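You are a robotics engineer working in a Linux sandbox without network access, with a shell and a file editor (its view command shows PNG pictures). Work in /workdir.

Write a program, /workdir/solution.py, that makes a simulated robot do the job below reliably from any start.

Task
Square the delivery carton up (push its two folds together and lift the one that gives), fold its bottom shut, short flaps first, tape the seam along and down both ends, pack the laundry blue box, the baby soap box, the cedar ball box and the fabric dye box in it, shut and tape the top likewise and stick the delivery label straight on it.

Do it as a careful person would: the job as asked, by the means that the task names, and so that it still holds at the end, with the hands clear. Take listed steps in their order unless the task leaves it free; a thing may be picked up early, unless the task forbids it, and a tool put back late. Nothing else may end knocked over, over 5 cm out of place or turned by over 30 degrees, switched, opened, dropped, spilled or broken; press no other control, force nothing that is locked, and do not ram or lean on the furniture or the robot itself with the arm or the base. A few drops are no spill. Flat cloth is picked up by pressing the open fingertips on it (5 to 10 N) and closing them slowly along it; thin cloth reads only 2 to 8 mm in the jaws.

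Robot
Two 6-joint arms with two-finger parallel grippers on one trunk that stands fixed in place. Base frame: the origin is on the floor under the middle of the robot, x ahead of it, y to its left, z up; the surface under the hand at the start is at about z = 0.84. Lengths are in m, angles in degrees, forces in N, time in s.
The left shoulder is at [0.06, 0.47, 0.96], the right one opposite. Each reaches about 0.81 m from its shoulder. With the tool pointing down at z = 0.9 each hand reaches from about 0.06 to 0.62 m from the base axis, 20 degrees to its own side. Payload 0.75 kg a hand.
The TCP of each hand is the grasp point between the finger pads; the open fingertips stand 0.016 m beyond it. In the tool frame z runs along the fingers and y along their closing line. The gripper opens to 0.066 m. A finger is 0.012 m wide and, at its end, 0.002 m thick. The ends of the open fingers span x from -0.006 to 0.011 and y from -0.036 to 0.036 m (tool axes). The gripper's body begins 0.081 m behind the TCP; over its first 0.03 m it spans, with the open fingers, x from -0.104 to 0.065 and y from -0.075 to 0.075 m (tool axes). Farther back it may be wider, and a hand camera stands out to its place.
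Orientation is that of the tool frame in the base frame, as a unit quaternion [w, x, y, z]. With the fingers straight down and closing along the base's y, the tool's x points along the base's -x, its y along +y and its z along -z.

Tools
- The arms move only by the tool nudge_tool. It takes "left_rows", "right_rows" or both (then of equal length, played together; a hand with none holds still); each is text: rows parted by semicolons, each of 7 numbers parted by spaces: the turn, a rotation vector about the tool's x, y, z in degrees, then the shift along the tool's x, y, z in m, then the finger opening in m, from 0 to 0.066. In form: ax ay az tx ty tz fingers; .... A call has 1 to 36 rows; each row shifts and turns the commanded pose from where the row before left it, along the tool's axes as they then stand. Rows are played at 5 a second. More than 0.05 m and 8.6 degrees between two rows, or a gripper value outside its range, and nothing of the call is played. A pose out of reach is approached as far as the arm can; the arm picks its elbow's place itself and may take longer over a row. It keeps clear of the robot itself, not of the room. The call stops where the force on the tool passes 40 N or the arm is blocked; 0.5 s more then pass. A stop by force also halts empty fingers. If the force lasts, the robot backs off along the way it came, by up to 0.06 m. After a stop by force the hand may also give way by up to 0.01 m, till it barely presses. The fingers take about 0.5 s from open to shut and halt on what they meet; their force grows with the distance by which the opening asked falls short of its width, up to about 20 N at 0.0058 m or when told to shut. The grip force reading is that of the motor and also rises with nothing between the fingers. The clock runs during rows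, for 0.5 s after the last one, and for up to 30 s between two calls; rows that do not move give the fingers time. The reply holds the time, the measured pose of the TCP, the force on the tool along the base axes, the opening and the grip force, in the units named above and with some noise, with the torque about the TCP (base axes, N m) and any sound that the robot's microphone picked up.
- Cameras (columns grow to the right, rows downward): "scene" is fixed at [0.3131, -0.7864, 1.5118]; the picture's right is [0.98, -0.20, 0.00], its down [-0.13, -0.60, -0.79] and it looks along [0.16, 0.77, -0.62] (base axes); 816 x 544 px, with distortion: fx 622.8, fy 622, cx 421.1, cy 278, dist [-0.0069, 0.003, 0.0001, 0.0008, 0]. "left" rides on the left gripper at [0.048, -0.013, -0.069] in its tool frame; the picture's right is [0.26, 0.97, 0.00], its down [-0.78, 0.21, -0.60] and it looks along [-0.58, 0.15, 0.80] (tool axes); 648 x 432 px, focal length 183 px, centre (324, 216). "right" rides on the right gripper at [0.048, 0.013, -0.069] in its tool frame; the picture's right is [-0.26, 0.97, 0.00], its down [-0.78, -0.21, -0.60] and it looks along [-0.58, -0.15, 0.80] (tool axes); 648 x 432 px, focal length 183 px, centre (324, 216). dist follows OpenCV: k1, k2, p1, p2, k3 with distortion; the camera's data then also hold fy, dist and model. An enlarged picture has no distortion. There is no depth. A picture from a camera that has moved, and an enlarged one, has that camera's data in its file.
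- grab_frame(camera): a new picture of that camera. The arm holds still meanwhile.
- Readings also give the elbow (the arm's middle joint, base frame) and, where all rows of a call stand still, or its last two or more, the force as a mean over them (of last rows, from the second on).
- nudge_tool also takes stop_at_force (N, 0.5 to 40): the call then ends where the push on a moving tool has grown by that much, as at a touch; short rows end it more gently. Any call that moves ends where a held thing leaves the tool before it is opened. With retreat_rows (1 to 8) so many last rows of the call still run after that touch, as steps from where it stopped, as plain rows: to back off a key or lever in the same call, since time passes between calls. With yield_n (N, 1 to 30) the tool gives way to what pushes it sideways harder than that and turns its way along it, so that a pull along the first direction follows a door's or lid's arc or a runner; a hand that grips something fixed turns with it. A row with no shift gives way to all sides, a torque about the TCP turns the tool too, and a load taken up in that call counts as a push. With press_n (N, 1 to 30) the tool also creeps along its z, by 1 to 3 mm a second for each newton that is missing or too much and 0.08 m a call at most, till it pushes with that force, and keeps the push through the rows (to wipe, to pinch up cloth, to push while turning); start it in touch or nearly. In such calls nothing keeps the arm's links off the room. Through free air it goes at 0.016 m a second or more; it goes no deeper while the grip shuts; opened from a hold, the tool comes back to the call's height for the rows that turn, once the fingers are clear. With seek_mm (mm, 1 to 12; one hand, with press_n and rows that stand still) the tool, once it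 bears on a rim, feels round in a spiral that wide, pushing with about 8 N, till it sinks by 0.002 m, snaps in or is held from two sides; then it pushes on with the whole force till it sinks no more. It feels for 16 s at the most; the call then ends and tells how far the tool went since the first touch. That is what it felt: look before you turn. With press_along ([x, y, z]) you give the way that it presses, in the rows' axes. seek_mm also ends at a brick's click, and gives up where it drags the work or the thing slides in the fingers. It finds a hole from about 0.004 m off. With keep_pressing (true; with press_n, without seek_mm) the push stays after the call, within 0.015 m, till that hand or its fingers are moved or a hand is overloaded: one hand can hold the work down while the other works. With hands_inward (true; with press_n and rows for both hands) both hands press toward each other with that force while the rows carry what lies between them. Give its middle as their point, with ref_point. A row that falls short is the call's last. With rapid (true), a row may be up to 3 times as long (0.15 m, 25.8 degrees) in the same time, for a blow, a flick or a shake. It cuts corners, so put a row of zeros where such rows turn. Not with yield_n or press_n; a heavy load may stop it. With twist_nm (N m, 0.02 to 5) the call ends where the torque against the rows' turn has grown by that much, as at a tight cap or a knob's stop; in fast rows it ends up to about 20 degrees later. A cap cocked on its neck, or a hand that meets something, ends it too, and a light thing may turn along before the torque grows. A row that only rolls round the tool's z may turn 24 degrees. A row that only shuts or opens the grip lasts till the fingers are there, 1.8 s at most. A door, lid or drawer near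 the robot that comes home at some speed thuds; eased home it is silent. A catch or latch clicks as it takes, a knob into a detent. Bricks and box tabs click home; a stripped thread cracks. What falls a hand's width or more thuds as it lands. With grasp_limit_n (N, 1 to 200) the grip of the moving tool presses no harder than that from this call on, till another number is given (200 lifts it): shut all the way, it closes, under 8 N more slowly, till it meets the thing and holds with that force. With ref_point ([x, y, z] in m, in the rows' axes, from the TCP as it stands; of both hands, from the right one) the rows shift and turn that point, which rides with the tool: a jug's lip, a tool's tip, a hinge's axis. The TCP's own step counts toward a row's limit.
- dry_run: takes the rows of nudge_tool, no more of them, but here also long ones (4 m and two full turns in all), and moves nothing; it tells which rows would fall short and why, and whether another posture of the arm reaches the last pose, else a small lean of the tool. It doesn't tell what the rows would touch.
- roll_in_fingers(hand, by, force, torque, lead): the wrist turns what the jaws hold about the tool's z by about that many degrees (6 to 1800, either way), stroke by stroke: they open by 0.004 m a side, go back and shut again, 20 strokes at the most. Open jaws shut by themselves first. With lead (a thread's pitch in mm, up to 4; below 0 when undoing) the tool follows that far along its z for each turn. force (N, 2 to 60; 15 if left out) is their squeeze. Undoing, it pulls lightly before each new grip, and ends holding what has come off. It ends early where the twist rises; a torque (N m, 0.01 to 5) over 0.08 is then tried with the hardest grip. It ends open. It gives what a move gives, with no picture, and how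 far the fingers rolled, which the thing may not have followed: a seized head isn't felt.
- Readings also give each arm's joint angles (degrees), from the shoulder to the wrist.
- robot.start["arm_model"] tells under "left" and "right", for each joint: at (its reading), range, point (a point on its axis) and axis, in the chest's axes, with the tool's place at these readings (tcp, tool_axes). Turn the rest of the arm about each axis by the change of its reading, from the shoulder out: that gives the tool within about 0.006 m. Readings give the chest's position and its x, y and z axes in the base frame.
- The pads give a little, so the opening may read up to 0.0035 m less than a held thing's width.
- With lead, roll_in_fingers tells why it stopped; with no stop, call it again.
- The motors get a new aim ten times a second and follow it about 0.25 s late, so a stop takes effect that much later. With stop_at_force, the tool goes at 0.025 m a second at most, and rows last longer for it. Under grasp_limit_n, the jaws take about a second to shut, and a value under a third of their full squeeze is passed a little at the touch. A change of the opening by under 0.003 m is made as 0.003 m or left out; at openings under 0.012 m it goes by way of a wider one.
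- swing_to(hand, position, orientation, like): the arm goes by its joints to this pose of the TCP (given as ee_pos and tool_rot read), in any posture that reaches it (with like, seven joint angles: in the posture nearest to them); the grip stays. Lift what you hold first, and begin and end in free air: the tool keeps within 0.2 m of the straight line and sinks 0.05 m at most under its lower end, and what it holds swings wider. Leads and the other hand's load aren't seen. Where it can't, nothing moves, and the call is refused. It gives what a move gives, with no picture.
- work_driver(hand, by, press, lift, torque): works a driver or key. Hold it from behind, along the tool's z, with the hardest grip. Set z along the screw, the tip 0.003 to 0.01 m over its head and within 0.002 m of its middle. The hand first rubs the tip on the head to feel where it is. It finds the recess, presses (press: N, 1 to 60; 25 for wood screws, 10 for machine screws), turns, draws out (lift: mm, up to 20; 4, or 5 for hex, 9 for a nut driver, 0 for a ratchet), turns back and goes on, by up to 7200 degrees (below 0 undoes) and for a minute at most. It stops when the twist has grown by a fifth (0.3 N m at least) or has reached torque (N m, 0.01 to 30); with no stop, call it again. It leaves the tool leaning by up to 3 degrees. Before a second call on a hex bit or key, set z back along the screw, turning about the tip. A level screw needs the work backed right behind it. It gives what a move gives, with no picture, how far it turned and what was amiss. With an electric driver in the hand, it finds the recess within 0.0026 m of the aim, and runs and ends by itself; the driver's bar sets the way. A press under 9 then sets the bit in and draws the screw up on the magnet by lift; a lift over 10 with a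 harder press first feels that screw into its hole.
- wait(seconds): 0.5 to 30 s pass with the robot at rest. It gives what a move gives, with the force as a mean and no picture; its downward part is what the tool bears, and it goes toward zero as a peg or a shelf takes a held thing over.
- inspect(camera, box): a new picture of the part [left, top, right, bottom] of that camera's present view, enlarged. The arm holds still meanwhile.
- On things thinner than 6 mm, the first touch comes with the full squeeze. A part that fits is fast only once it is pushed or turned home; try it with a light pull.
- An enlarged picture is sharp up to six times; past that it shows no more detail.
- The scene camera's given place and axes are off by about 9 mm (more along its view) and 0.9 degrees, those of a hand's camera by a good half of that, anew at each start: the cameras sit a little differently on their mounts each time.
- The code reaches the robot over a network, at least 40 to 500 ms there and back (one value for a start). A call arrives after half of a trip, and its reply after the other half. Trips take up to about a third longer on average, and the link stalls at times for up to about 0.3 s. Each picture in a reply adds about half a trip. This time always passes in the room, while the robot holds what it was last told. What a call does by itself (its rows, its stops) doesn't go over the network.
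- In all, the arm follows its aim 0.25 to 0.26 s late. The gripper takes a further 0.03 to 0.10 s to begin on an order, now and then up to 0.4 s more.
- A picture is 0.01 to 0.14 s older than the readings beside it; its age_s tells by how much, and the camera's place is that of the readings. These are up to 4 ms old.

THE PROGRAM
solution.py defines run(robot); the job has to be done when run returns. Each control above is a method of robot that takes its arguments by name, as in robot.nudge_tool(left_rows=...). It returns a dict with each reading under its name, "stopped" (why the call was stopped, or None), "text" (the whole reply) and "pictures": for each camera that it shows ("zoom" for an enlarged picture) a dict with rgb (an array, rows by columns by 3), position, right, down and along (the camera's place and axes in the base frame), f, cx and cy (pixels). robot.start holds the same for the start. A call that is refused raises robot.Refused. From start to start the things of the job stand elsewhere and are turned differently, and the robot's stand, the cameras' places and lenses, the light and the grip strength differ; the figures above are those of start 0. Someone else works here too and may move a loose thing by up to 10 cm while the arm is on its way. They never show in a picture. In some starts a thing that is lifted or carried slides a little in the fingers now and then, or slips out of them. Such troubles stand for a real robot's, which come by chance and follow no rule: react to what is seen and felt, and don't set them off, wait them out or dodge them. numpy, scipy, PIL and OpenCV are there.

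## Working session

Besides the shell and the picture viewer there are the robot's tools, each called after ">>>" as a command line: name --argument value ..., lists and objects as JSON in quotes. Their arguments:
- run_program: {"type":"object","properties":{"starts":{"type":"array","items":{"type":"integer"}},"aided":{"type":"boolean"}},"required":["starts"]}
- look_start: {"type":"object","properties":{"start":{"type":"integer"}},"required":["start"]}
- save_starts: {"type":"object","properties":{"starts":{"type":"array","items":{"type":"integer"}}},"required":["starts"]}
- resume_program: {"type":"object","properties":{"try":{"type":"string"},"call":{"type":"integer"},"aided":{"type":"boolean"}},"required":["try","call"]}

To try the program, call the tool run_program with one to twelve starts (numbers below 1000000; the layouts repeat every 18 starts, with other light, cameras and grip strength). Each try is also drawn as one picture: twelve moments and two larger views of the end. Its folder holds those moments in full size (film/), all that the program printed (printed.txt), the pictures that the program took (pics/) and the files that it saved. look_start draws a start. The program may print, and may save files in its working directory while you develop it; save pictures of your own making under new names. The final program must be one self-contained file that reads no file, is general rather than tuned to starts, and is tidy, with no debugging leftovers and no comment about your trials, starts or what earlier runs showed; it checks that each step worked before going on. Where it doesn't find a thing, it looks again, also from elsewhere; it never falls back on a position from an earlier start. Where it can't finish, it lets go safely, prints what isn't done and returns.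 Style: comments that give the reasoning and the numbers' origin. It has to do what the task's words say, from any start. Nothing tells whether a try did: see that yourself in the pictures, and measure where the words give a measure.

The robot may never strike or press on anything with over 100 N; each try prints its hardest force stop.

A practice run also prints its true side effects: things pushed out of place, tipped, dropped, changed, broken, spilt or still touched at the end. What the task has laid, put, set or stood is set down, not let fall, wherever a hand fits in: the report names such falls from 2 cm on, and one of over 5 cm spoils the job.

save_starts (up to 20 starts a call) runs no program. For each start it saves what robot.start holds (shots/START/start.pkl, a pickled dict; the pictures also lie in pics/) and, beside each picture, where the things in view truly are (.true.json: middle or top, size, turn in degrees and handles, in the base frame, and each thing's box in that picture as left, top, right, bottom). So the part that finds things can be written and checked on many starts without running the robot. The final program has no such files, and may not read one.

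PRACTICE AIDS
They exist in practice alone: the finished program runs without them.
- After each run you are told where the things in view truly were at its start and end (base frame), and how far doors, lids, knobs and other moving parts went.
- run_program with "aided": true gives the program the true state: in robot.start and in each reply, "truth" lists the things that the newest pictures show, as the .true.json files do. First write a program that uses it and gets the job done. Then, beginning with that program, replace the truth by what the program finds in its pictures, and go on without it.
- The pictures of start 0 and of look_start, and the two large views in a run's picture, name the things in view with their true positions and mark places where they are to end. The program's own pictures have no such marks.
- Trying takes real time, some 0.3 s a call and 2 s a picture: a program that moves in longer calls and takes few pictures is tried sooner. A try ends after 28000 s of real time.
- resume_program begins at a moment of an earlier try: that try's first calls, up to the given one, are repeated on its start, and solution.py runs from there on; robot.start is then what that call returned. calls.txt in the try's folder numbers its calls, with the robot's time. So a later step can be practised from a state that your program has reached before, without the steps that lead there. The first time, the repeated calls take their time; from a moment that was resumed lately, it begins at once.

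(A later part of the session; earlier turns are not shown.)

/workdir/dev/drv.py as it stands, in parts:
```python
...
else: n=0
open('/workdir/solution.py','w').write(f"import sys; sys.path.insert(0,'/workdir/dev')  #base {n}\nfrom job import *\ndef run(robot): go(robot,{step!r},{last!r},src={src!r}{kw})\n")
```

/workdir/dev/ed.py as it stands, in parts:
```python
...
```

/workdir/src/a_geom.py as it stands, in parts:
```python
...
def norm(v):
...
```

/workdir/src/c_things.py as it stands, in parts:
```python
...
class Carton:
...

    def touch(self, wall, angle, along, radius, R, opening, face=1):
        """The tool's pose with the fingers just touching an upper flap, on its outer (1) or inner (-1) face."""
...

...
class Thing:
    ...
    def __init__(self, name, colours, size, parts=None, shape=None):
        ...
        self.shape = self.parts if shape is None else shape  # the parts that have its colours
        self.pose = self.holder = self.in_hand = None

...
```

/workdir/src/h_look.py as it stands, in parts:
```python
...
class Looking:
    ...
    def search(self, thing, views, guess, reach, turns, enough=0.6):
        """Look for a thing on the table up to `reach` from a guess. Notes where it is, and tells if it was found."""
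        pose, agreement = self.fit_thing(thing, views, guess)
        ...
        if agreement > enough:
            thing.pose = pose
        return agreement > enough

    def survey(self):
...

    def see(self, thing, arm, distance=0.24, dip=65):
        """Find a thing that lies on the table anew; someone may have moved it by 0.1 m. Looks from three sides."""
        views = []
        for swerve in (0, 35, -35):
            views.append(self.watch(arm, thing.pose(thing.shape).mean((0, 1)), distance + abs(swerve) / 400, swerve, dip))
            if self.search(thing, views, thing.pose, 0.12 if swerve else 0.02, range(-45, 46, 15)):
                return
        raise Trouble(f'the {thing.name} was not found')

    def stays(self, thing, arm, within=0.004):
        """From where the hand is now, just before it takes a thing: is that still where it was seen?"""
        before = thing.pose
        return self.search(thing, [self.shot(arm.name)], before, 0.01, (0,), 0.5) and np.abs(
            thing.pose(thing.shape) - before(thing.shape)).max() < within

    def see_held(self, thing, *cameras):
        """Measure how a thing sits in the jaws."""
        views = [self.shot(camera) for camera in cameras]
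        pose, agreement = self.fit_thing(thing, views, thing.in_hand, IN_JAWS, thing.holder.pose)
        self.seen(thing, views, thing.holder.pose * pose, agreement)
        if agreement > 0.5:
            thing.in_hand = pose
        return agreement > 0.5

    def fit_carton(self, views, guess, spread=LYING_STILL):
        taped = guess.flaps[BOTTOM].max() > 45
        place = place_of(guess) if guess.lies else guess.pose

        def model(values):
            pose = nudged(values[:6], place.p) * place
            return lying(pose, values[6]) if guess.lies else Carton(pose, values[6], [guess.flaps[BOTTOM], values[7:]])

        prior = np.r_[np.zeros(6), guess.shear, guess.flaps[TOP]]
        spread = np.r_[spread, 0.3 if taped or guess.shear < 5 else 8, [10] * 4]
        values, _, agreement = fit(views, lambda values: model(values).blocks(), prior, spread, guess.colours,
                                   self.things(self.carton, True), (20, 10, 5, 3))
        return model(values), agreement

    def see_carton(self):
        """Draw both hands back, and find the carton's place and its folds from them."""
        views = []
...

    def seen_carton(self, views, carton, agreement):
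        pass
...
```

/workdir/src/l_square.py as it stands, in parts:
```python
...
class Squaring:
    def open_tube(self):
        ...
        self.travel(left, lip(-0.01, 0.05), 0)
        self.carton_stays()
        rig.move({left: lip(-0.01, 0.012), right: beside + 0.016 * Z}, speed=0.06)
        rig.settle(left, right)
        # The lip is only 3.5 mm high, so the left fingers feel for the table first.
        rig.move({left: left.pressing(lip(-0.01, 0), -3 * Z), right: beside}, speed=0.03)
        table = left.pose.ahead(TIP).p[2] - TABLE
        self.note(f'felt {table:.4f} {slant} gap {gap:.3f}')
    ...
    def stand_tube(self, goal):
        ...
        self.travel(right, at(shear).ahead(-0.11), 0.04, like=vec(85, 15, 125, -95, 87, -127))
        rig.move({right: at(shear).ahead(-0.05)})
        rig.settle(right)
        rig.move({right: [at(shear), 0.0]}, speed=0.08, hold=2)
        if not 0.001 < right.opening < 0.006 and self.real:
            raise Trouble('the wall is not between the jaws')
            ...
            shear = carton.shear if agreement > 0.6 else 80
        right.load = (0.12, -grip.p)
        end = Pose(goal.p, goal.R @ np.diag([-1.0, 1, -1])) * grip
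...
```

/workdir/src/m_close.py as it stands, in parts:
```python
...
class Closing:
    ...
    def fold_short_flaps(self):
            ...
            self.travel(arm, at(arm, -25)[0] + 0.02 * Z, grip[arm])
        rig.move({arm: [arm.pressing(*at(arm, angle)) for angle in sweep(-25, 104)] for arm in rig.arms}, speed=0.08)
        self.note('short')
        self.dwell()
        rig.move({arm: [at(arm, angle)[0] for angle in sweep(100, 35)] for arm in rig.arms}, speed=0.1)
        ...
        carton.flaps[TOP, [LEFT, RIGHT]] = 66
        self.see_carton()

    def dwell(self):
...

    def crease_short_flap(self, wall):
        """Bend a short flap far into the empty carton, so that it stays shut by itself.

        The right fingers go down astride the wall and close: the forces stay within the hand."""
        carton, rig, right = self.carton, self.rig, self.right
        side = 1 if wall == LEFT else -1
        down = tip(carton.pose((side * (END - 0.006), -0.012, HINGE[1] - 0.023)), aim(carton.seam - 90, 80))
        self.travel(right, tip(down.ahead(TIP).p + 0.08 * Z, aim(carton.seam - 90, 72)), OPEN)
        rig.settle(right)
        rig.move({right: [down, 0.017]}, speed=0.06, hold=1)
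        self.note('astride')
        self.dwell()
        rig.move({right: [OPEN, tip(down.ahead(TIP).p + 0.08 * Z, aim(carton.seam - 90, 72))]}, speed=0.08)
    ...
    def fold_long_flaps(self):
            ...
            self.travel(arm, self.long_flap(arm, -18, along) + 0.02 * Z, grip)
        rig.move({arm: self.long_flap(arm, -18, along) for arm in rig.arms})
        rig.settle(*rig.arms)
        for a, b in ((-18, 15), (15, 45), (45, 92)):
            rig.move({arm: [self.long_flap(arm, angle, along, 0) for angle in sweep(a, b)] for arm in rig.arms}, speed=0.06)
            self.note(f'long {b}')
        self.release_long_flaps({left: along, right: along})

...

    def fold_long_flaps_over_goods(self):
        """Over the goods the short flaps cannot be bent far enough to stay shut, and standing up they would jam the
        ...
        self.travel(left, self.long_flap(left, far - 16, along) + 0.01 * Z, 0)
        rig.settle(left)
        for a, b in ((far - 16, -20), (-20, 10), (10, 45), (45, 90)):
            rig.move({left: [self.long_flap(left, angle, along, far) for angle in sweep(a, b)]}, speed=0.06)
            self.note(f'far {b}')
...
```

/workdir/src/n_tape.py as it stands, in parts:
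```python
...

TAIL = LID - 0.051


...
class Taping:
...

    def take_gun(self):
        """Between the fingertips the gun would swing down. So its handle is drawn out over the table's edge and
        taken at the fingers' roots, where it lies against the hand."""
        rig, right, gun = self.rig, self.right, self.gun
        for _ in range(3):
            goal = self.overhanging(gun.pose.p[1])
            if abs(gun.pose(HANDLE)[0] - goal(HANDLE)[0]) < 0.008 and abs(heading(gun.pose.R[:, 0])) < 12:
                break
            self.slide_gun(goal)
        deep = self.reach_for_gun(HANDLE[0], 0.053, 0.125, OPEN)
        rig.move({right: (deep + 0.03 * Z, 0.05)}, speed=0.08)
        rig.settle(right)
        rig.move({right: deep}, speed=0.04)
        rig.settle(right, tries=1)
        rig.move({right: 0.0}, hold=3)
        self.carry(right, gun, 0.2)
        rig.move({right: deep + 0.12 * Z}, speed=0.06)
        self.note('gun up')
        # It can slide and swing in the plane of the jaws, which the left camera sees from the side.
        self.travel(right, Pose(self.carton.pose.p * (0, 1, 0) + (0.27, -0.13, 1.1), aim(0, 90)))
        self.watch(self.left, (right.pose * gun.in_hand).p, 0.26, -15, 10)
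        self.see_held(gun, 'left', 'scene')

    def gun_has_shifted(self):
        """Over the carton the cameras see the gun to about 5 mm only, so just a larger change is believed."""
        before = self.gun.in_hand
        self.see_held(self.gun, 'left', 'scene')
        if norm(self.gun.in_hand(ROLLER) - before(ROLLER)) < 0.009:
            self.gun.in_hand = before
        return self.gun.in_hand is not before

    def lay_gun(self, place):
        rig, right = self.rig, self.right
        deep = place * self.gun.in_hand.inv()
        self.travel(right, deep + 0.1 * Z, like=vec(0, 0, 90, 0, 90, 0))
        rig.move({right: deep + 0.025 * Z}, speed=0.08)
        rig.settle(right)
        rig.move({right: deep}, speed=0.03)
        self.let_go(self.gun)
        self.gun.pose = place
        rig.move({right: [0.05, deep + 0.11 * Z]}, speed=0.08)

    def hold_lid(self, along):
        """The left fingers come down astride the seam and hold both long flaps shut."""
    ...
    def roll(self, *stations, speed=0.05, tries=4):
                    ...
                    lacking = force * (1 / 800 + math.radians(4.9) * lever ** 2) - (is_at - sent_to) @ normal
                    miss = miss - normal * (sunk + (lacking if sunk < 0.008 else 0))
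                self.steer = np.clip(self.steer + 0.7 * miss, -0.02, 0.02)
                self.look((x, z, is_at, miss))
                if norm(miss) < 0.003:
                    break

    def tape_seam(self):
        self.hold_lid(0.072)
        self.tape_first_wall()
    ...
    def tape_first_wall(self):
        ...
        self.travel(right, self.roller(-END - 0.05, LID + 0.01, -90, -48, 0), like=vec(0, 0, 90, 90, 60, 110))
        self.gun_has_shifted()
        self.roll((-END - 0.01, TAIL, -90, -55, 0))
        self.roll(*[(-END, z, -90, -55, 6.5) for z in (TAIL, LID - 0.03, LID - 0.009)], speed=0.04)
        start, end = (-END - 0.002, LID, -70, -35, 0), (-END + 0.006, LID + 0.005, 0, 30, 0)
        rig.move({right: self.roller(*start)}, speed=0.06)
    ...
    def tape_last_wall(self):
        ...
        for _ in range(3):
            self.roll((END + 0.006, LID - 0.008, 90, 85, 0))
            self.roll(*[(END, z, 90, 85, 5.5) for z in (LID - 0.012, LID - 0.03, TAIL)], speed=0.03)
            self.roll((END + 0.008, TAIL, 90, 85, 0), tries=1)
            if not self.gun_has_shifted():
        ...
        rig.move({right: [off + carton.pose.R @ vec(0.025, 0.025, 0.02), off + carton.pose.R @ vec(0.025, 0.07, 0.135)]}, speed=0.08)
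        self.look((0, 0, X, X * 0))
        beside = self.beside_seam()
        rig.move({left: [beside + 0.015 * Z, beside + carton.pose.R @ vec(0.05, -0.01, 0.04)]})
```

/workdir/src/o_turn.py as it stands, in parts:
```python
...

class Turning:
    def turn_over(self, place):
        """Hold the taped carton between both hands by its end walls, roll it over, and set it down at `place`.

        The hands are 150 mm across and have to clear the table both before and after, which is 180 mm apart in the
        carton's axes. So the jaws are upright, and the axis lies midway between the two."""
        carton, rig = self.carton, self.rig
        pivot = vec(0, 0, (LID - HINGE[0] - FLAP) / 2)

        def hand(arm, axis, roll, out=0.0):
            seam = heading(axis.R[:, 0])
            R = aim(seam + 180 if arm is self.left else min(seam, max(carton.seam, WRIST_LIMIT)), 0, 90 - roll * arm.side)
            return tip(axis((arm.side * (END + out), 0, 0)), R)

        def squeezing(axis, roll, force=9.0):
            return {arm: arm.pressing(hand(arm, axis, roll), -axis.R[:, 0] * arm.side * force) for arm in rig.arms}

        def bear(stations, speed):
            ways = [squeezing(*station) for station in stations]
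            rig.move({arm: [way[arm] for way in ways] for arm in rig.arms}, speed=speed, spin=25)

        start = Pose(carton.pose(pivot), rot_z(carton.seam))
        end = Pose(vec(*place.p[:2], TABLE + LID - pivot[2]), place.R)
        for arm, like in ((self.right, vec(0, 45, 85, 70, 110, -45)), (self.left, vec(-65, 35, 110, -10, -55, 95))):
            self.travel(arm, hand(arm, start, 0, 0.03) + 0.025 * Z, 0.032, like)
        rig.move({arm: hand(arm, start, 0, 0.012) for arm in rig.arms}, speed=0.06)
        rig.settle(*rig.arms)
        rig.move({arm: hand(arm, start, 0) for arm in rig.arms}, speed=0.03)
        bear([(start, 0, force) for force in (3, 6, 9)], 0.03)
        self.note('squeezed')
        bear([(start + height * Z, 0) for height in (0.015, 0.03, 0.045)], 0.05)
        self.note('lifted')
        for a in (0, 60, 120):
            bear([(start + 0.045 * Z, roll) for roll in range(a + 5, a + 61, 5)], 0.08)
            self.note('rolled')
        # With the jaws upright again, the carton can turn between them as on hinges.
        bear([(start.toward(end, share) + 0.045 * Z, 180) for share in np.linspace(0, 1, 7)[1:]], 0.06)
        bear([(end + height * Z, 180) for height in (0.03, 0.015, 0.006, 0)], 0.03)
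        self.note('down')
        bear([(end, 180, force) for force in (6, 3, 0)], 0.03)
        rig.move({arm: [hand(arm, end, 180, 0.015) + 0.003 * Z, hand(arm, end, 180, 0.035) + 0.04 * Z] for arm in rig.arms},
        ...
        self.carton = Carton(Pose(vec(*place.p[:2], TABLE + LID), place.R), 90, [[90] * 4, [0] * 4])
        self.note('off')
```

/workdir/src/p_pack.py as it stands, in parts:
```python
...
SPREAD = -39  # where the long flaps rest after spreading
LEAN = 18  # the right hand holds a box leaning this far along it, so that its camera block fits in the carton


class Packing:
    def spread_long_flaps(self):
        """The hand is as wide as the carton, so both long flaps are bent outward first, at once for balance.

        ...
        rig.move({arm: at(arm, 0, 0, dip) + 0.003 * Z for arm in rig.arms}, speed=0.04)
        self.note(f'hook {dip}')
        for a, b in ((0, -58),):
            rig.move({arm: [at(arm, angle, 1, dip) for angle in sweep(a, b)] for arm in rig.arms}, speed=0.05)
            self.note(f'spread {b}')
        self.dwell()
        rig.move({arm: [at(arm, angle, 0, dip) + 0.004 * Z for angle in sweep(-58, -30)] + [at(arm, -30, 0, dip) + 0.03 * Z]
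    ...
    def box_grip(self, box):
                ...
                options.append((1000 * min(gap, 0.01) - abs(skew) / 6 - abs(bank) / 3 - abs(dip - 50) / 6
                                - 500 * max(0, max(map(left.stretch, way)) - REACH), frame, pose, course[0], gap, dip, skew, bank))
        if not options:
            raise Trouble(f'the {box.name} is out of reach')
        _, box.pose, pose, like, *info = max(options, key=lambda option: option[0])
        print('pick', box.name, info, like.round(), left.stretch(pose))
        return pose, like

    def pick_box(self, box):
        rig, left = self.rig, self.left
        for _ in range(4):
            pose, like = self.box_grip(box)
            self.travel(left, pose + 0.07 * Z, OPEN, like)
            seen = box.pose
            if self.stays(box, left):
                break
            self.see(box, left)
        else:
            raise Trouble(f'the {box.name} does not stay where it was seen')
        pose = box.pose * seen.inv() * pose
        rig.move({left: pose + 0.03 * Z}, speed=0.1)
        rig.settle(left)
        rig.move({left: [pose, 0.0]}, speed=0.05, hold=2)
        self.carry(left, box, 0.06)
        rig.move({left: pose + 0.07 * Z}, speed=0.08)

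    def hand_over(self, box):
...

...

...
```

```bash
cd /workdir; python3 - <<'E'
import sys; sys.path.insert(0,'/workdir/dev')
from ed import sub
s=open('src/h_look.py').read()
a=s.index('    def see(self, thing, arm'); b=s.index('    def seen_carton(')
s=s[:a]+'''    def see(self, thing, arm, distance=0.24, dip=65):
        """Find a thing that lies on the table anew; someone may have moved it by 0.1 m. Looks from three sides."""
        views = []
        for swerve in (0, 35, -35):
            views.append(self.watch(arm, thing.pose(thing.shape).mean((0, 1)), distance + abs(swerve) / 400, swerve, dip))
            if self.search(thing, views, thing.pose, 0.12 if swerve else 0.02, range(-45, 46, 15)):
                return
        raise Trouble(f'the {thing.name} was not found')

    def stays(self, thing, arm, within=0.004):
        """From where the hand is now, just before it takes a thing: is that still where it was seen?"""
        before = thing.pose
        return self.search(thing, [self.shot(arm.name)], before, 0.01, (0,), 0.5) and np.abs(
            thing.pose(thing.shape) - before(thing.shape)).max() < within

    def see_held(self, thing, *cameras):
        """Measure how a thing sits in the jaws. It may have slid down between them, or swung about their line."""
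        views, hand = [self.shot(camera) for camera in cameras], thing.holder.pose
        down = unit((hand.R.T @ -Z) * (1, 0, 1))
        pose, agreement = thing.in_hand, 0
        for slide, swing in itertools.product((0, 0.015, 0.03), (0, 18, -18, 36, -36)):
            guess = (thing.in_hand + down * slide).turned(swing * Y, thing.pinch)
            found, score = self.fit_thing(thing, views, guess, IN_JAWS, hand)
            if score > agreement + 0.05:
                pose, agreement = found, score
            if agreement > 0.7:
                break
        self.seen(thing, views, hand * pose, agreement)
        if agreement > 0.5:
            thing.in_hand = pose
            self.held[thing.holder.name] = pose(edge_points(thing.parts, 0.03))
        return agreement > 0.5

    def fit_carton(self, views, guess, spread=LYING_STILL):
        taped = guess.flaps[BOTTOM].max() > 45
        place = place_of(guess) if guess.lies else guess.pose

        def model(values):
            pose = nudged(values[:6], place.p) * place
            return lying(pose, values[6]) if guess.lies else Carton(pose, values[6], [guess.flaps[BOTTOM], values[7:]])

        prior = np.r_[np.zeros(6), guess.shear, guess.flaps[TOP]]
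        spread = np.r_[spread, 0.3 if taped or guess.shear < 5 else 8, [10] * 4]
        values, _, agreement = fit(views, lambda values: model(values).blocks(), prior, spread, guess.colours,
                                   self.things(self.carton, True), (20, 10, 5, 3))
        return model(values), agreement

    def find_carton(self, views, guesses, enough):
        """The carton that agrees best with the views, from guesses of which the likeliest comes first.

        If none agrees well enough where it is guessed, each is also tried up to 0.12 m and 30 degrees from there."""
        carton, agreement = guesses[0], 0
        for moved in (False, True):
            for guess in guesses if agreement < enough else ():
                motions = sweep_for(views, guess.blocks(), guess.colours, 0.12, range(-30, 31, 10))[:2] if moved else [Pose()]
                for motion in motions:
                    found, score = self.fit_carton(views, Carton(motion * guess.pose, guess.shear, guess.flaps))
                    if score > agreement + 0.04:
                        carton, agreement = found, score
        self.seen_carton(views, carton, agreement)
        return carton, agreement

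    def see_carton(self, *others):
        """Draw both hands back, and find the carton's place and its folds from them. `others` is how else it may be."""
        views = []
        for swerve in (0, 25, -25):
            middle = self.carton.blocks().mean((0, 1))
            views += [self.watch(arm, middle, 0.36, swerve, 45) for arm in self.rig.arms if not arm.load]
            views += [] if swerve else [self.shot('scene')]
            carton, agreement = self.find_carton(views, [self.carton, *others], 0.72)
            if agreement > 0.6:
                self.carton = carton
                return
        raise Trouble('the carton was not found as it should be')

    def carton_stays(self):
        """From where the hands are now, just before they touch the carton: is it still where it was seen?"""
        carton, agreement = self.find_carton([self.shot(camera) for camera in ('left', 'right', 'scene')], [self.carton], 0.55)
        if agreement > 0.55 and np.abs(carton.blocks()[::3] - self.carton.blocks()[::3]).max() > 0.007:
            self.carton = carton
            raise Trouble('the carton has been moved')

    def carry(self, arm, thing, mass, pinch=TIP):
        """Note that the hand now holds the thing, at that z of the tool."""
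        thing.holder, thing.in_hand, thing.pinch = arm, arm.pose.inv() * thing.pose, pinch * Z
        arm.load = (mass, thing.in_hand.p, arm.opening)
        self.held[arm.name] = thing.in_hand(edge_points(thing.parts, 0.03))

    def let_go(self, thing):
        arm = thing.holder
        thing.pose, thing.holder = arm.pose * thing.in_hand, None
        arm.load, self.held[arm.name] = None, ()

    def set_down(self, thing, place, opening, like=None):
        """Lay a held thing on the table, as it has been seen to sit in the jaws."""
        rig, arm = self.rig, thing.holder
        low = place * thing.in_hand.inv()
        self.travel(arm, low + 0.09 * Z, like=like)
        rig.move({arm: low + 0.025 * Z}, speed=0.08)
        rig.settle(arm)
        rig.move({arm: low}, speed=0.03)
        self.let_go(thing)
        thing.pose = place
        rig.move({arm: [opening, low + 0.11 * Z]}, speed=0.08)

'''+s[b:]
s=s.replace('''        """Look for a thing on the table up to `reach` from a guess. Notes where it is, and tells if it was found."""''','''        """Look for a thing on the table up to `reach` from a guess. Notes where it is, and tells how well it agrees, or 0."""''')
s=s.replace('''            thing.pose = pose
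        return agreement > enough
''','''            thing.pose = pose
        return agreement * (agreement > enough)
''')
open('src/h_look.py','w').write(s)
sub('src/c_things.py',("self.pose = self.holder = self.in_hand = None","self.pose = self.holder = self.in_hand = self.pinch = None"),
('''    def touch(self, wall, angle''','''    def copy(self):
        return Carton(self.pose, self.shear, self.flaps)

    def touch(self, wall, angle'''))
sub('src/l_square.py',("right.load = (0.12, -grip.p)","right.load = (0.12, -grip.p, right.opening)"),
(" and self.real:",":"),
('''        rig.move({right: at(shear).ahead(-0.05)})
''','''        self.carton_stays()
        rig.move({right: at(shear).ahead(-0.05)})
'''))

s=open('src/m_close.py').read()
s=s.replace('''        rig.move({arm: [arm.pressing(*at(arm, angle)) for angle in sweep(-25, 104)]''','''        self.carton_stays()
        rig.move({arm: [arm.pressing(*at(arm, angle)) for angle in sweep(-25, 104)]''')
s=s.replace("        self.note('short')\n","").replace("        self.note('astride')\n","").replace("        self.see_carton()\n","")
s=s.replace('''        rig.move({arm: self.long_flap(arm, -18, along) for arm in rig.arms})
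        rig.settle(*rig.arms)
        for a, b in ((-18, 15), (15, 45), (45, 92)):
            rig.move({arm: [self.long_flap(arm, angle, along, 0) for angle in sweep(a, b)] for arm in rig.arms}, speed=0.06)
            self.note(f'long {b}')
''','''        self.carton_stays()
        rig.move({arm: self.long_flap(arm, -18, along) for arm in rig.arms})
        rig.settle(*rig.arms)
        rig.move({arm: [self.long_flap(arm, angle, along, 0) for angle in sweep(-18, 92)] for arm in rig.arms}, speed=0.06)
''')
a=s.index('    def fold_long_flaps_over_goods')
s=s[:a]+'''    def wedge(self, height):
        return tip(self.carton.pose((0, 0.028, HINGE[1] + height)), aim(self.carton.seam - 90, 82))

    def hold_short_flaps(self):
        """The right jaws spread between the edges of the short flaps and take them down.

        The edges catch on the tapering fingers and press the jaws together like a toggle. The jaws yield step by step,
        so that it does not snap through. Their opening tells how far up the fingers the edges sit."""
        carton, rig, right = self.carton, self.rig, self.right
        self.travel(right, self.wedge(FLAP * cosd(carton.flaps[TOP, [LEFT, RIGHT]].min()) + 0.03), 0.03)
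        self.carton_stays()
        rig.settle(right)
        rig.move({right: [self.wedge(0.017), OPEN]}, speed=0.06, hold=1)
        depth, grip = 0.014, OPEN
        for _ in range(10):
            rig.move({right: (self.wedge(-depth), grip)}, speed=0.04)
            caught = np.interp((LONG + CARD - right.opening) / 2 - FLAP, FINGER[:, 3], TIP - FINGER[:, 0])
            lack = (right.pose.p - self.wedge(-caught).p)[2]
            self.note(f'wedge {depth:.4f} {caught:.4f} {lack:.4f}')
            if lack < 0.001:
                break
            depth, grip = depth + min(lack, 0.004), min(grip, right.opening + 0.004)
        if lack > 0.006:
            raise Trouble('the short flaps do not go down')
        carton.flaps[TOP, [LEFT, RIGHT]] = 90

    def fold_long_flaps_over_goods(self):
        """Over the goods the short flaps cannot be bent far enough to stay shut, and standing up they would jam the
        long ones. So the right hand holds them, and the carton, while the left one folds the far flap over them.
        Then the left hand holds that down while the right one folds the near flap."""
        carton, rig, left, right = self.carton, self.rig, self.left, self.right
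        far, near = carton.flaps[TOP, [FAR, NEAR]]
        along = self.long_flap_place(far)
        if near < 10:
            self.hold_short_flaps()
        self.travel(left, self.long_flap(left, far - 16, along) + 0.01 * Z, 0)
        rig.settle(left)
        rig.move({left: [self.long_flap(left, angle, along, far) for angle in sweep(far - 16, 90)]}, speed=0.06)
        rig.move({left: left.pressing(self.long_flap(left, 90, along), -21 * Z)}, speed=0.04)
        if left.pose.p[2] > self.long_flap(left, 90, along).p[2] + 0.015:
            raise Trouble('the far flap does not go down')
        carton.flaps[TOP, FAR] = 90
        if near < 10:
            rig.move({right: [0.03, self.wedge(0.09)]}, speed=0.08)
        self.travel(right, self.long_flap(right, near - 16, along - 0.03), OPEN, like=vec(60, 0, 120, -40, 40, 50))
        rig.settle(right)
        rig.move({right: [self.long_flap(right, angle, along - 0.03, near) for angle in sweep(near - 16, 92)]}, speed=0.06)
        self.release_long_flaps({left: along, right: along - 0.03})
'''
s=s.replace('''        rig.settle(right)
        rig.move({right: [down, 0.017]}, speed=0.06, hold=1)''','''        rig.settle(right)
        rig.move({right: [down, opening]}, speed=0.06, hold=1)''')
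s=s.replace('''    def crease_short_flap(self, wall):
        """Bend a short flap far into the empty carton, so that it stays shut by itself.

        The right fingers go down astride the wall and close: the forces stay within the hand."""
        carton, rig, right = self.carton, self.rig, self.right
''','''    def crease_short_flaps(self):
        for wall in (RIGHT, LEFT):
            bend = self.carton.flaps[TOP, wall]
            if bend < 85:
                self.crease_short_flap(wall, 0.017 if bend < 75 else 0.011)

    def crease_short_flap(self, wall, opening):
        """Bend a short flap far into the empty carton, so that it stays shut by itself.

        The right fingers go down astride the wall and close: the forces stay within the hand."""
        carton, rig, right = self.carton, self.rig, self.right
''')
open('src/m_close.py','w').write(s)

sub('src/o_turn.py',("        self.note('squeezed')\n",""),("        self.note('lifted')\n",""),("        self.note('down')\n",""),("        self.note('off')\n",""),
('''        for a in (0, 60, 120):
            bear([(start + 0.045 * Z, roll) for roll in range(a + 5, a + 61, 5)], 0.08)
            self.note('rolled')
''','''        bear([(start + 0.045 * Z, roll) for roll in range(5, 181, 5)], 0.08)
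'''),
('''        rig.move({arm: hand(arm, start, 0, 0.012) for arm in rig.arms}, speed=0.06)
''','''        self.carton_stays()
        rig.move({arm: hand(arm, start, 0, 0.012) for arm in rig.arms}, speed=0.06)
'''),
('''class Turning:
''','''class Turning:
    def shift_carton(self, place):
        """Slide the standing carton to a place between the shut fingertips of both hands, set on its end walls.

        Only for a carton that its folded flaps keep square: an open tube would fall flat."""
        carton, rig = self.carton, self.rig
        way = [carton.pose.toward(Pose(vec(*place.p[:2], carton.pose.p[2]), place.R), share) for share in np.linspace(0, 1, 5)]
        blocks = self.blocks(without=carton)

        def hand(arm, R, at, out=0.0):
            pose = tip(vec(arm.side * END, 0, 0.005), R)
            return at * (pose + X * arm.side * (END + out - (pose(finger_points(0))[:, 0] * arm.side).min()))

        def free(arm, R):
            poses = [hand(arm, R, way[0], 0.03)] + [hand(arm, R, at) for at in way]
            return max(map(arm.stretch, poses)) < REACH and next((
                course[0] for course in arm.courses(poses) if gap_to(arm, course[0], carton.blocks()) > 0.02
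                and min(gap_to(arm, q, blocks) for q in course) > 0.015 and min(abs(q[4]) for q in course) > 15), None)

        slants = {}
        for arm in (self.right, self.left):
            for swerve, dip in itertools.product((0, -15, 15, -30, 30, -42), (20, 10, 32)):
                R = aim(90 + 90 * arm.side + swerve, dip)
                like = free(arm, R)
                if isinstance(like, np.ndarray):
                    break
            else:
                raise Trouble(f'the {arm.name} hand cannot reach the end of the carton')
            slants[arm] = R
            self.travel(arm, hand(arm, R, way[0], 0.03), 0, like)
        rig.move({arm: hand(arm, slants[arm], way[0], 0.008) for arm in rig.arms}, speed=0.06)
        rig.settle(*rig.arms)
        stations = [(way[0], 0), (way[0], 3)] + [(at, 6) for at in way] + [(way[-1], 3), (way[-1], 0)]
        rig.move({arm: [arm.pressing(hand(arm, slants[arm], at), at.R @ vec(-arm.side * force, 0, force / 8))
                        for at, force in stations] for arm in rig.arms}, speed=0.03, spin=12)
        rig.move({arm: hand(arm, slants[arm], way[-1], 0.03) for arm in rig.arms}, speed=0.06)
        carton.pose = way[-1]

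'''))

s=open('src/n_tape.py').read()
a=s.index('    def take_gun'); b=s.index('    def hold_lid')
s=s[:a]+'''    def take_gun(self):
        """Between the fingertips the gun would swing down. So its handle is drawn out over the table's edge and
        taken at the fingers' roots, where it lies against the hand."""
        rig, right, gun = self.rig, self.right, self.gun
        self.see(gun, right, 0.3, 75)
        for _ in range(3):
            goal = self.overhanging(gun.pose.p[1])
            if abs(gun.pose(HANDLE)[0] - goal(HANDLE)[0]) < 0.008 and abs(heading(gun.pose.R[:, 0])) < 12:
                break
            self.slide_gun(goal)
        deep = self.reach_for_gun(HANDLE[0], GUN_DEPTH, 0.125, OPEN)
        rig.move({right: (deep + 0.03 * Z, 0.05)}, speed=0.08)
        rig.settle(right)
        rig.move({right: deep}, speed=0.04)
        rig.settle(right, tries=1)
        rig.move({right: 0.0}, hold=3)
        if not 0.007 < right.opening < 0.017:
            raise Trouble("the gun's handle is not between the fingers' roots")
        self.carry(right, gun, 0.2, -GUN_DEPTH)
        rig.move({right: deep + 0.12 * Z}, speed=0.06)
        # It can slide and swing in the plane of the jaws, which the left camera sees from the side.
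        self.travel(right, Pose(self.carton.pose.p * (0, 1, 0) + (0.27, -0.13, 1.1), aim(0, 90)))
        self.watch(self.left, (right.pose * gun.in_hand).p, 0.26, -15, 10)
        self.see_held(gun, 'left', 'scene')
        self.check_gun()

    def check_gun(self):
        """The fingers toe in, so the jaws are forced open as the handle slides toward their tips."""
        if self.right.opening > self.right.load[2] + 0.002 or abs(self.gun.in_hand.R[2, 0]) > sind(9):
            raise Trouble('the gun has slid in the jaws')

    def gun_has_shifted(self):
        """Over the carton the cameras see the gun to about 5 mm only, so just a larger change is believed."""
        before = self.gun.in_hand
        self.see_held(self.gun, 'left', 'scene')
        if norm(self.gun.in_hand(ROLLER) - before(ROLLER)) < 0.009:
            self.gun.in_hand = before
        return self.gun.in_hand is not before

    def lay_gun(self, y):
        self.set_down(self.gun, self.overhanging(y), 0.05, vec(0, 0, 90, 0, 90, 0))

    def put_gun_back(self):
        if abs(self.gun.pose.p[1] - self.gun_home.p[1]) > 0.06:  # it cannot be slid up onto its board
            self.take_gun()
            self.lay_gun(self.gun_home.p[1])
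        self.slide_gun(self.gun_home)

'''+s[b:]
s=s.replace('''TAIL = LID - 0.051
''','''TAIL = LID - 0.052  # the roller goes this far down the end walls; the tape then reaches 60 mm down
GUN_DEPTH = 0.053  # how far below the handle's axis the TCP is, when the handle lies at the fingers' roots
''')
s=s.replace('''        rig.settle(left)
        rig.move({left: [at(angle, dip) for angle in sweep(50, 90)]}, speed=0.06, hold=1)
''','''        self.carton_stays()
        rig.settle(left)
        rig.move({left: [at(angle, dip) for angle in sweep(50, 90)]}, speed=0.06, hold=1)
        if carton.pose.inv()(left.pose.ahead(TIP).p)[2] > LID + 0.014:
            raise Trouble('the long flaps do not shut')
''')
s=s.replace("miss = miss - normal * (sunk + (lacking if sunk < 0.008 else 0))","""# Under the left hand's push the carton may tip, which takes its end walls up to 15 mm farther.
                    miss = miss - normal * (sunk + (lacking if sunk < (0.018 if facing else 0.008) else 0))""")
s=s.replace("                self.look((x, z, is_at, miss))\n","").replace("        self.look((0, 0, X, X * 0))\n","")
s=s.replace('''        self.gun_has_shifted()
        self.roll((-END - 0.01, TAIL, -90, -55, 0))
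        self.roll(*[(-END, z, -90, -55, 6.5) for z in (TAIL, LID - 0.03, LID - 0.009)], speed=0.04)
''','''        self.check_gun()
        self.gun_has_shifted()
        self.roll((-END - 0.01, TAIL, -90, -55, 0))
        self.roll_wall([(-END, z, -90, -55, 6.5) for z in (TAIL, LID - 0.03, LID - 0.011)])
''')
s=s.replace('''            self.roll((END + 0.006, LID - 0.008, 90, 85, 0))
            self.roll(*[(END, z, 90, 85, 5.5) for z in (LID - 0.012, LID - 0.03, TAIL)], speed=0.03)
''','''            # Set on any higher, the roller would climb back onto the edge.
            self.roll((END + 0.006, LID - 0.02, 90, 85, 0))
            self.roll_wall([(END, z, 90, 85, 5.5) for z in (LID - 0.022, LID - 0.013, LID - 0.032, TAIL)])
''')
s=s.replace('''    def tape_seam(self):
''','''    def roll_wall(self, stations):
        """The tape rips off its roll for about every 20 mm that sticks. If that is not heard, the roller goes over
        the wall again, and a little harder."""
        before = self.rig.rips
        for more in (0, 1.5):
            for index, (*station, force) in enumerate(stations):
                self.roll((*station, force + more), speed=0.035, tries=2 if index else 6)
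            if self.rig.rips > before + 1:
                break

    def tape_seam(self):
''')
s+='''
    def see_tape(self):
        """The shares of the right wall's tail, the seam and the left wall's tail that show browner than the card beside."""
        carton, shares = self.carton, []
        views = [self.shot(arm.name) for arm in self.rig.arms] + [self.shot('scene')]
        views.append(self.watch(self.right, carton.pose((-END, 0, LID - 0.03)), 0.24, 55, 30))
        self.log('tape', views, carton, carton, None)
        for side in (-1, 0, 1):
            spots = ([(side * END, LID - drop) for drop in np.arange(0.008, 0.055, 0.002)] if side
                     else [(x, LID) for x in np.arange(0.008 - END, END - 0.007, 0.004)])
            points = carton.pose([[(x, y * sign, z) for y in (0.008, 0.012, 0.016, 0.036, 0.044, 0.052) for sign in (-1, 1)] for x, z in spots])
            normal = carton.pose.R @ (side * X if side else Z)
            view = max(views, key=lambda view: unit(view.pose.p - points[0, 0]) @ normal * view.sees(points.reshape(-1, 3)).mean())
            tint = np.log(view.sample(view.pixels(points)) + 4) @ vec(1, -0.5, -0.5)
            contrast = np.median(tint[:, :6], 1) - np.median(tint[:, 6:], 1)
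            print('tape', side, view.camera, '%.1f' % (unit(view.pose.p - points[0, 0]) @ normal), np.round(contrast * 100)[::1 if side else 4].astype(int))
            shares.append((contrast > 0.08).mean())
        return shares
'''
open('src/n_tape.py','w').write(s)

s=open('src/p_pack.py').read()
s=s.replace("LEAN = 18  #","LEAN = 22  #")
s=s.replace("        self.note(f'hook {dip}')\n","").replace('''        for a, b in ((0, -58),):
            rig.move({arm: [at(arm, angle, 1, dip) for angle in sweep(a, b)] for arm in rig.arms}, speed=0.05)
            self.note(f'spread {b}')
''','''        rig.move({arm: [at(arm, angle, 1, dip) for angle in sweep(0, -58)] for arm in rig.arms}, speed=0.05)
''').replace('''        rig.settle(*rig.arms)
        rig.move({arm: at(arm, 0, 0, dip) + 0.003''','''        self.carton_stays()
        rig.settle(*rig.arms)
        rig.move({arm: at(arm, 0, 0, dip) + 0.003''')
s=s.replace('''

class Packing:''','''BOX_GRIP = 10  # N; both hands squeeze a box at once, and together no harder than one can
FLOOR = 2 * CARD - LID


def right_grip(box):
    """The right tool in a box's axes: deep and near the middle, so that it keeps the box if that slides a little."""
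    return tip(vec(0.009, 0, box.size[2] / 2 - 0.021), aim(180, 90 - LEAN))


class Packing:''')
s=s.replace('''course[0], gap, dip, skew, bank))''','''course[0]))''').replace('''        _, box.pose, pose, like, *info = max(options, key=lambda option: option[0])
        print('pick', box.name, info, like.round(), left.stretch(pose))
''','''        _, box.pose, pose, like = max(options, key=lambda option: option[0])
''')
a=s.index('    def pick_box')
s=s[:a]+'''    def pick_box(self, box):
        rig, left = self.rig, self.left
        for _ in range(4):
            pose, like = self.box_grip(box)
            self.travel(left, pose + 0.07 * Z, OPEN, like)
            seen = box.pose
            if self.stays(box, left):
                break
            self.find_box(box)
        else:
            raise Trouble(f'the {box.name} does not stay where it was seen')
        pose = box.pose * seen.inv() * pose
        rig.move({left: pose + 0.03 * Z}, speed=0.1)
        rig.settle(left)
        rig.move({left: pose}, speed=0.05)
        self.grip_box(left, box)
        rig.move({left: pose + 0.07 * Z}, speed=0.08)

    def grip_box(self, arm, box):
        self.rig.move({arm: 0.0}, hold=5, grasp_limit_n=BOX_GRIP)
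        if abs(arm.opening - box.size[1]) > 0.008:
            self.rig.move({arm: OPEN})
            raise Trouble(f'the {box.name} is not between the jaws')
        if box.holder:
            self.let_go(box)
        self.carry(arm, box, 0.06)

    def find_box(self, box):
        """Look for a box that has been moved, or has fallen and may have rolled onto another side."""
        views, near = [self.shot('scene')], box.pose.p
        for swerve in (0, 35, -35):
            views.append(self.watch(self.left, vec(*near[:2], TABLE), 0.3, swerve, 60))
            near = spot(views, box.colours, box.pose.p[:2] - 0.2, box.pose.p[:2] + 0.2, TABLE + 0.03, 0.04)
            tries = [Thing(box.name, box.colours, size) for size in (box.size, box.size[[0, 2, 1]])]
            before, box.pose = box.pose, None
            scores = [self.search(it, views, Pose(vec(*near[:2], self.support(near) + it.size[2] / 2)), 0.024, range(0, 180, 15))
                      for it in tries]
            box.pose = before
            if max(scores):
                vars(box).update(vars(tries[int(scores[1] > scores[0] + 0.05)]))
                return
        raise Trouble(f'the {box.name} was not found')

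    def handing_place(self, box):
        """Where both hands reach the box: over the open carton if can be, and just above its flaps."""
        carton, left, right = self.carton, self.left, self.right
        blocks = self.blocks()
        for along, swerve, pitch in itertools.product((0.04, 0.07, 0.1, 0.14), (-20, -35, -5), (12, 22)):
            place = carton.pose * Pose((along, 0, HINGE[1] + FLAP + 0.036), rot_z(180 + swerve) @ rot_y(pitch))
            ways = {left: [place * box.in_hand.inv()], right: [(place * right_grip(box)).ahead(-back) for back in (0, 0.06)]}
            if all(max(map(arm.stretch, way)) < REACH and any(gap_to(arm, course[0], blocks) > 0.018 for course in arm.courses(way))
                   for arm, way in ways.items()):
                return place
        raise Trouble(f'the hands cannot meet to pass the {box.name}')

    def hand_over(self, box):
        """Only the right arm reaches down into the carton, so it takes the box from the left hand."""
        rig, left, right = self.rig, self.left, self.right
        for _ in range(3):
            place, before = self.handing_place(box), box.in_hand
            self.travel(left, place * before.inv())
            rig.settle(left)
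            self.travel(right, (place * right_grip(box)).ahead(-0.06), OPEN, like=vec(60, 0, 90, 0, 90, 10))
            if self.see_held(box, 'left', 'right') and norm(turn_of(before.R.T @ box.in_hand.R)) < 12:
                break
            self.watch(right, place.p, 0.3)
        take = left.pose * box.in_hand * right_grip(box)
        rig.move({right: take.ahead(-0.035)}, speed=0.06)
        rig.settle(right)
        rig.move({right: take}, speed=0.04)
        self.grip_box(right, box)
        rig.move({left: [OPEN, left.goal - box.pose.R[:, 0] * 0.05, left.goal - box.pose.R[:, 0] * 0.13 + 0.03 * Z]})

    def stow(self, box, end, side):
        """Set the box down in a quarter of the carton. The hand leans toward the middle both ways."""
        carton, rig, right = self.carton, self.rig, self.right

        def at(x, y, height):
            """However the box has swung in the jaws, the hand keeps its lean; the lowest corner is at that height."""
            R = rot_x(18 * side) @ rot_z(90 + 90 * end) @ right_grip(box).R
            corners = box.in_hand(box.parts[0]) @ R.T
            return carton.pose * Pose(vec(x * end, y * side, FLOOR + height) - vec(*corners.mean(0)[:2], corners[:, 2].min()), R)

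        self.travel(right, at(0.04, 0.02, 0.1), like=vec(40, 0, 90, 0, 90, -13 + 90 * end))
        self.carton_stays()
        self.see_held(box, 'right', 'left')
        way = [at(0.04, 0.02, 0.1), at(0.046, 0.027, 0.05)]
        rig.move({right: way[1]}, speed=0.08)
        rig.settle(right)
        # If the arm is held back, the box stands on one that has fallen in; there is room for that under the lid.
        for y, height in ((0.031, 0.025), (0.034, 0.006)):
            rig.move({right: at(0.046, y, height)}, speed=0.04)
            if right.pose.p[2] > right.goal.p[2] + 0.007:
                rig.move({right: right.pose - 0.002 * Z}, speed=0.04)
                break
        self.let_go(box)
        rig.move({right: float(box.size[1] + 0.008)}, hold=2)
        rig.move({right: way[::-1]}, speed=0.08)

    def is_packed(self, box):
        """Whether a fifth of a box's top, by its colour, shows within the carton from above."""
        carton = self.carton
        points = carton.pose([(x, y, FLOOR + 0.03) for x in np.arange(-0.1, 0.101, 0.005) for y in np.arange(-0.065, 0.066, 0.005)])
        for swerve in (None, 0, 40):
            view = self.shot('right') if swerve is None else self.watch(self.right, carton.pose.p, 0.26, swerve, 78)
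            shown = likeness(view.sample(view.pixels(points)), box.colours)[view.sees(points, carton.blocks())]
            print('packed', box.name, (shown > 0.5).sum() * 0.005 ** 2 / (box.size[0] * box.size[1]))
            if (shown > 0.5).sum() * 0.005 ** 2 > box.size[0] * box.size[1] / 5:
                return True
        return False
'''
open('src/p_pack.py','w').write(s)
E
```

```text
(no output)
```

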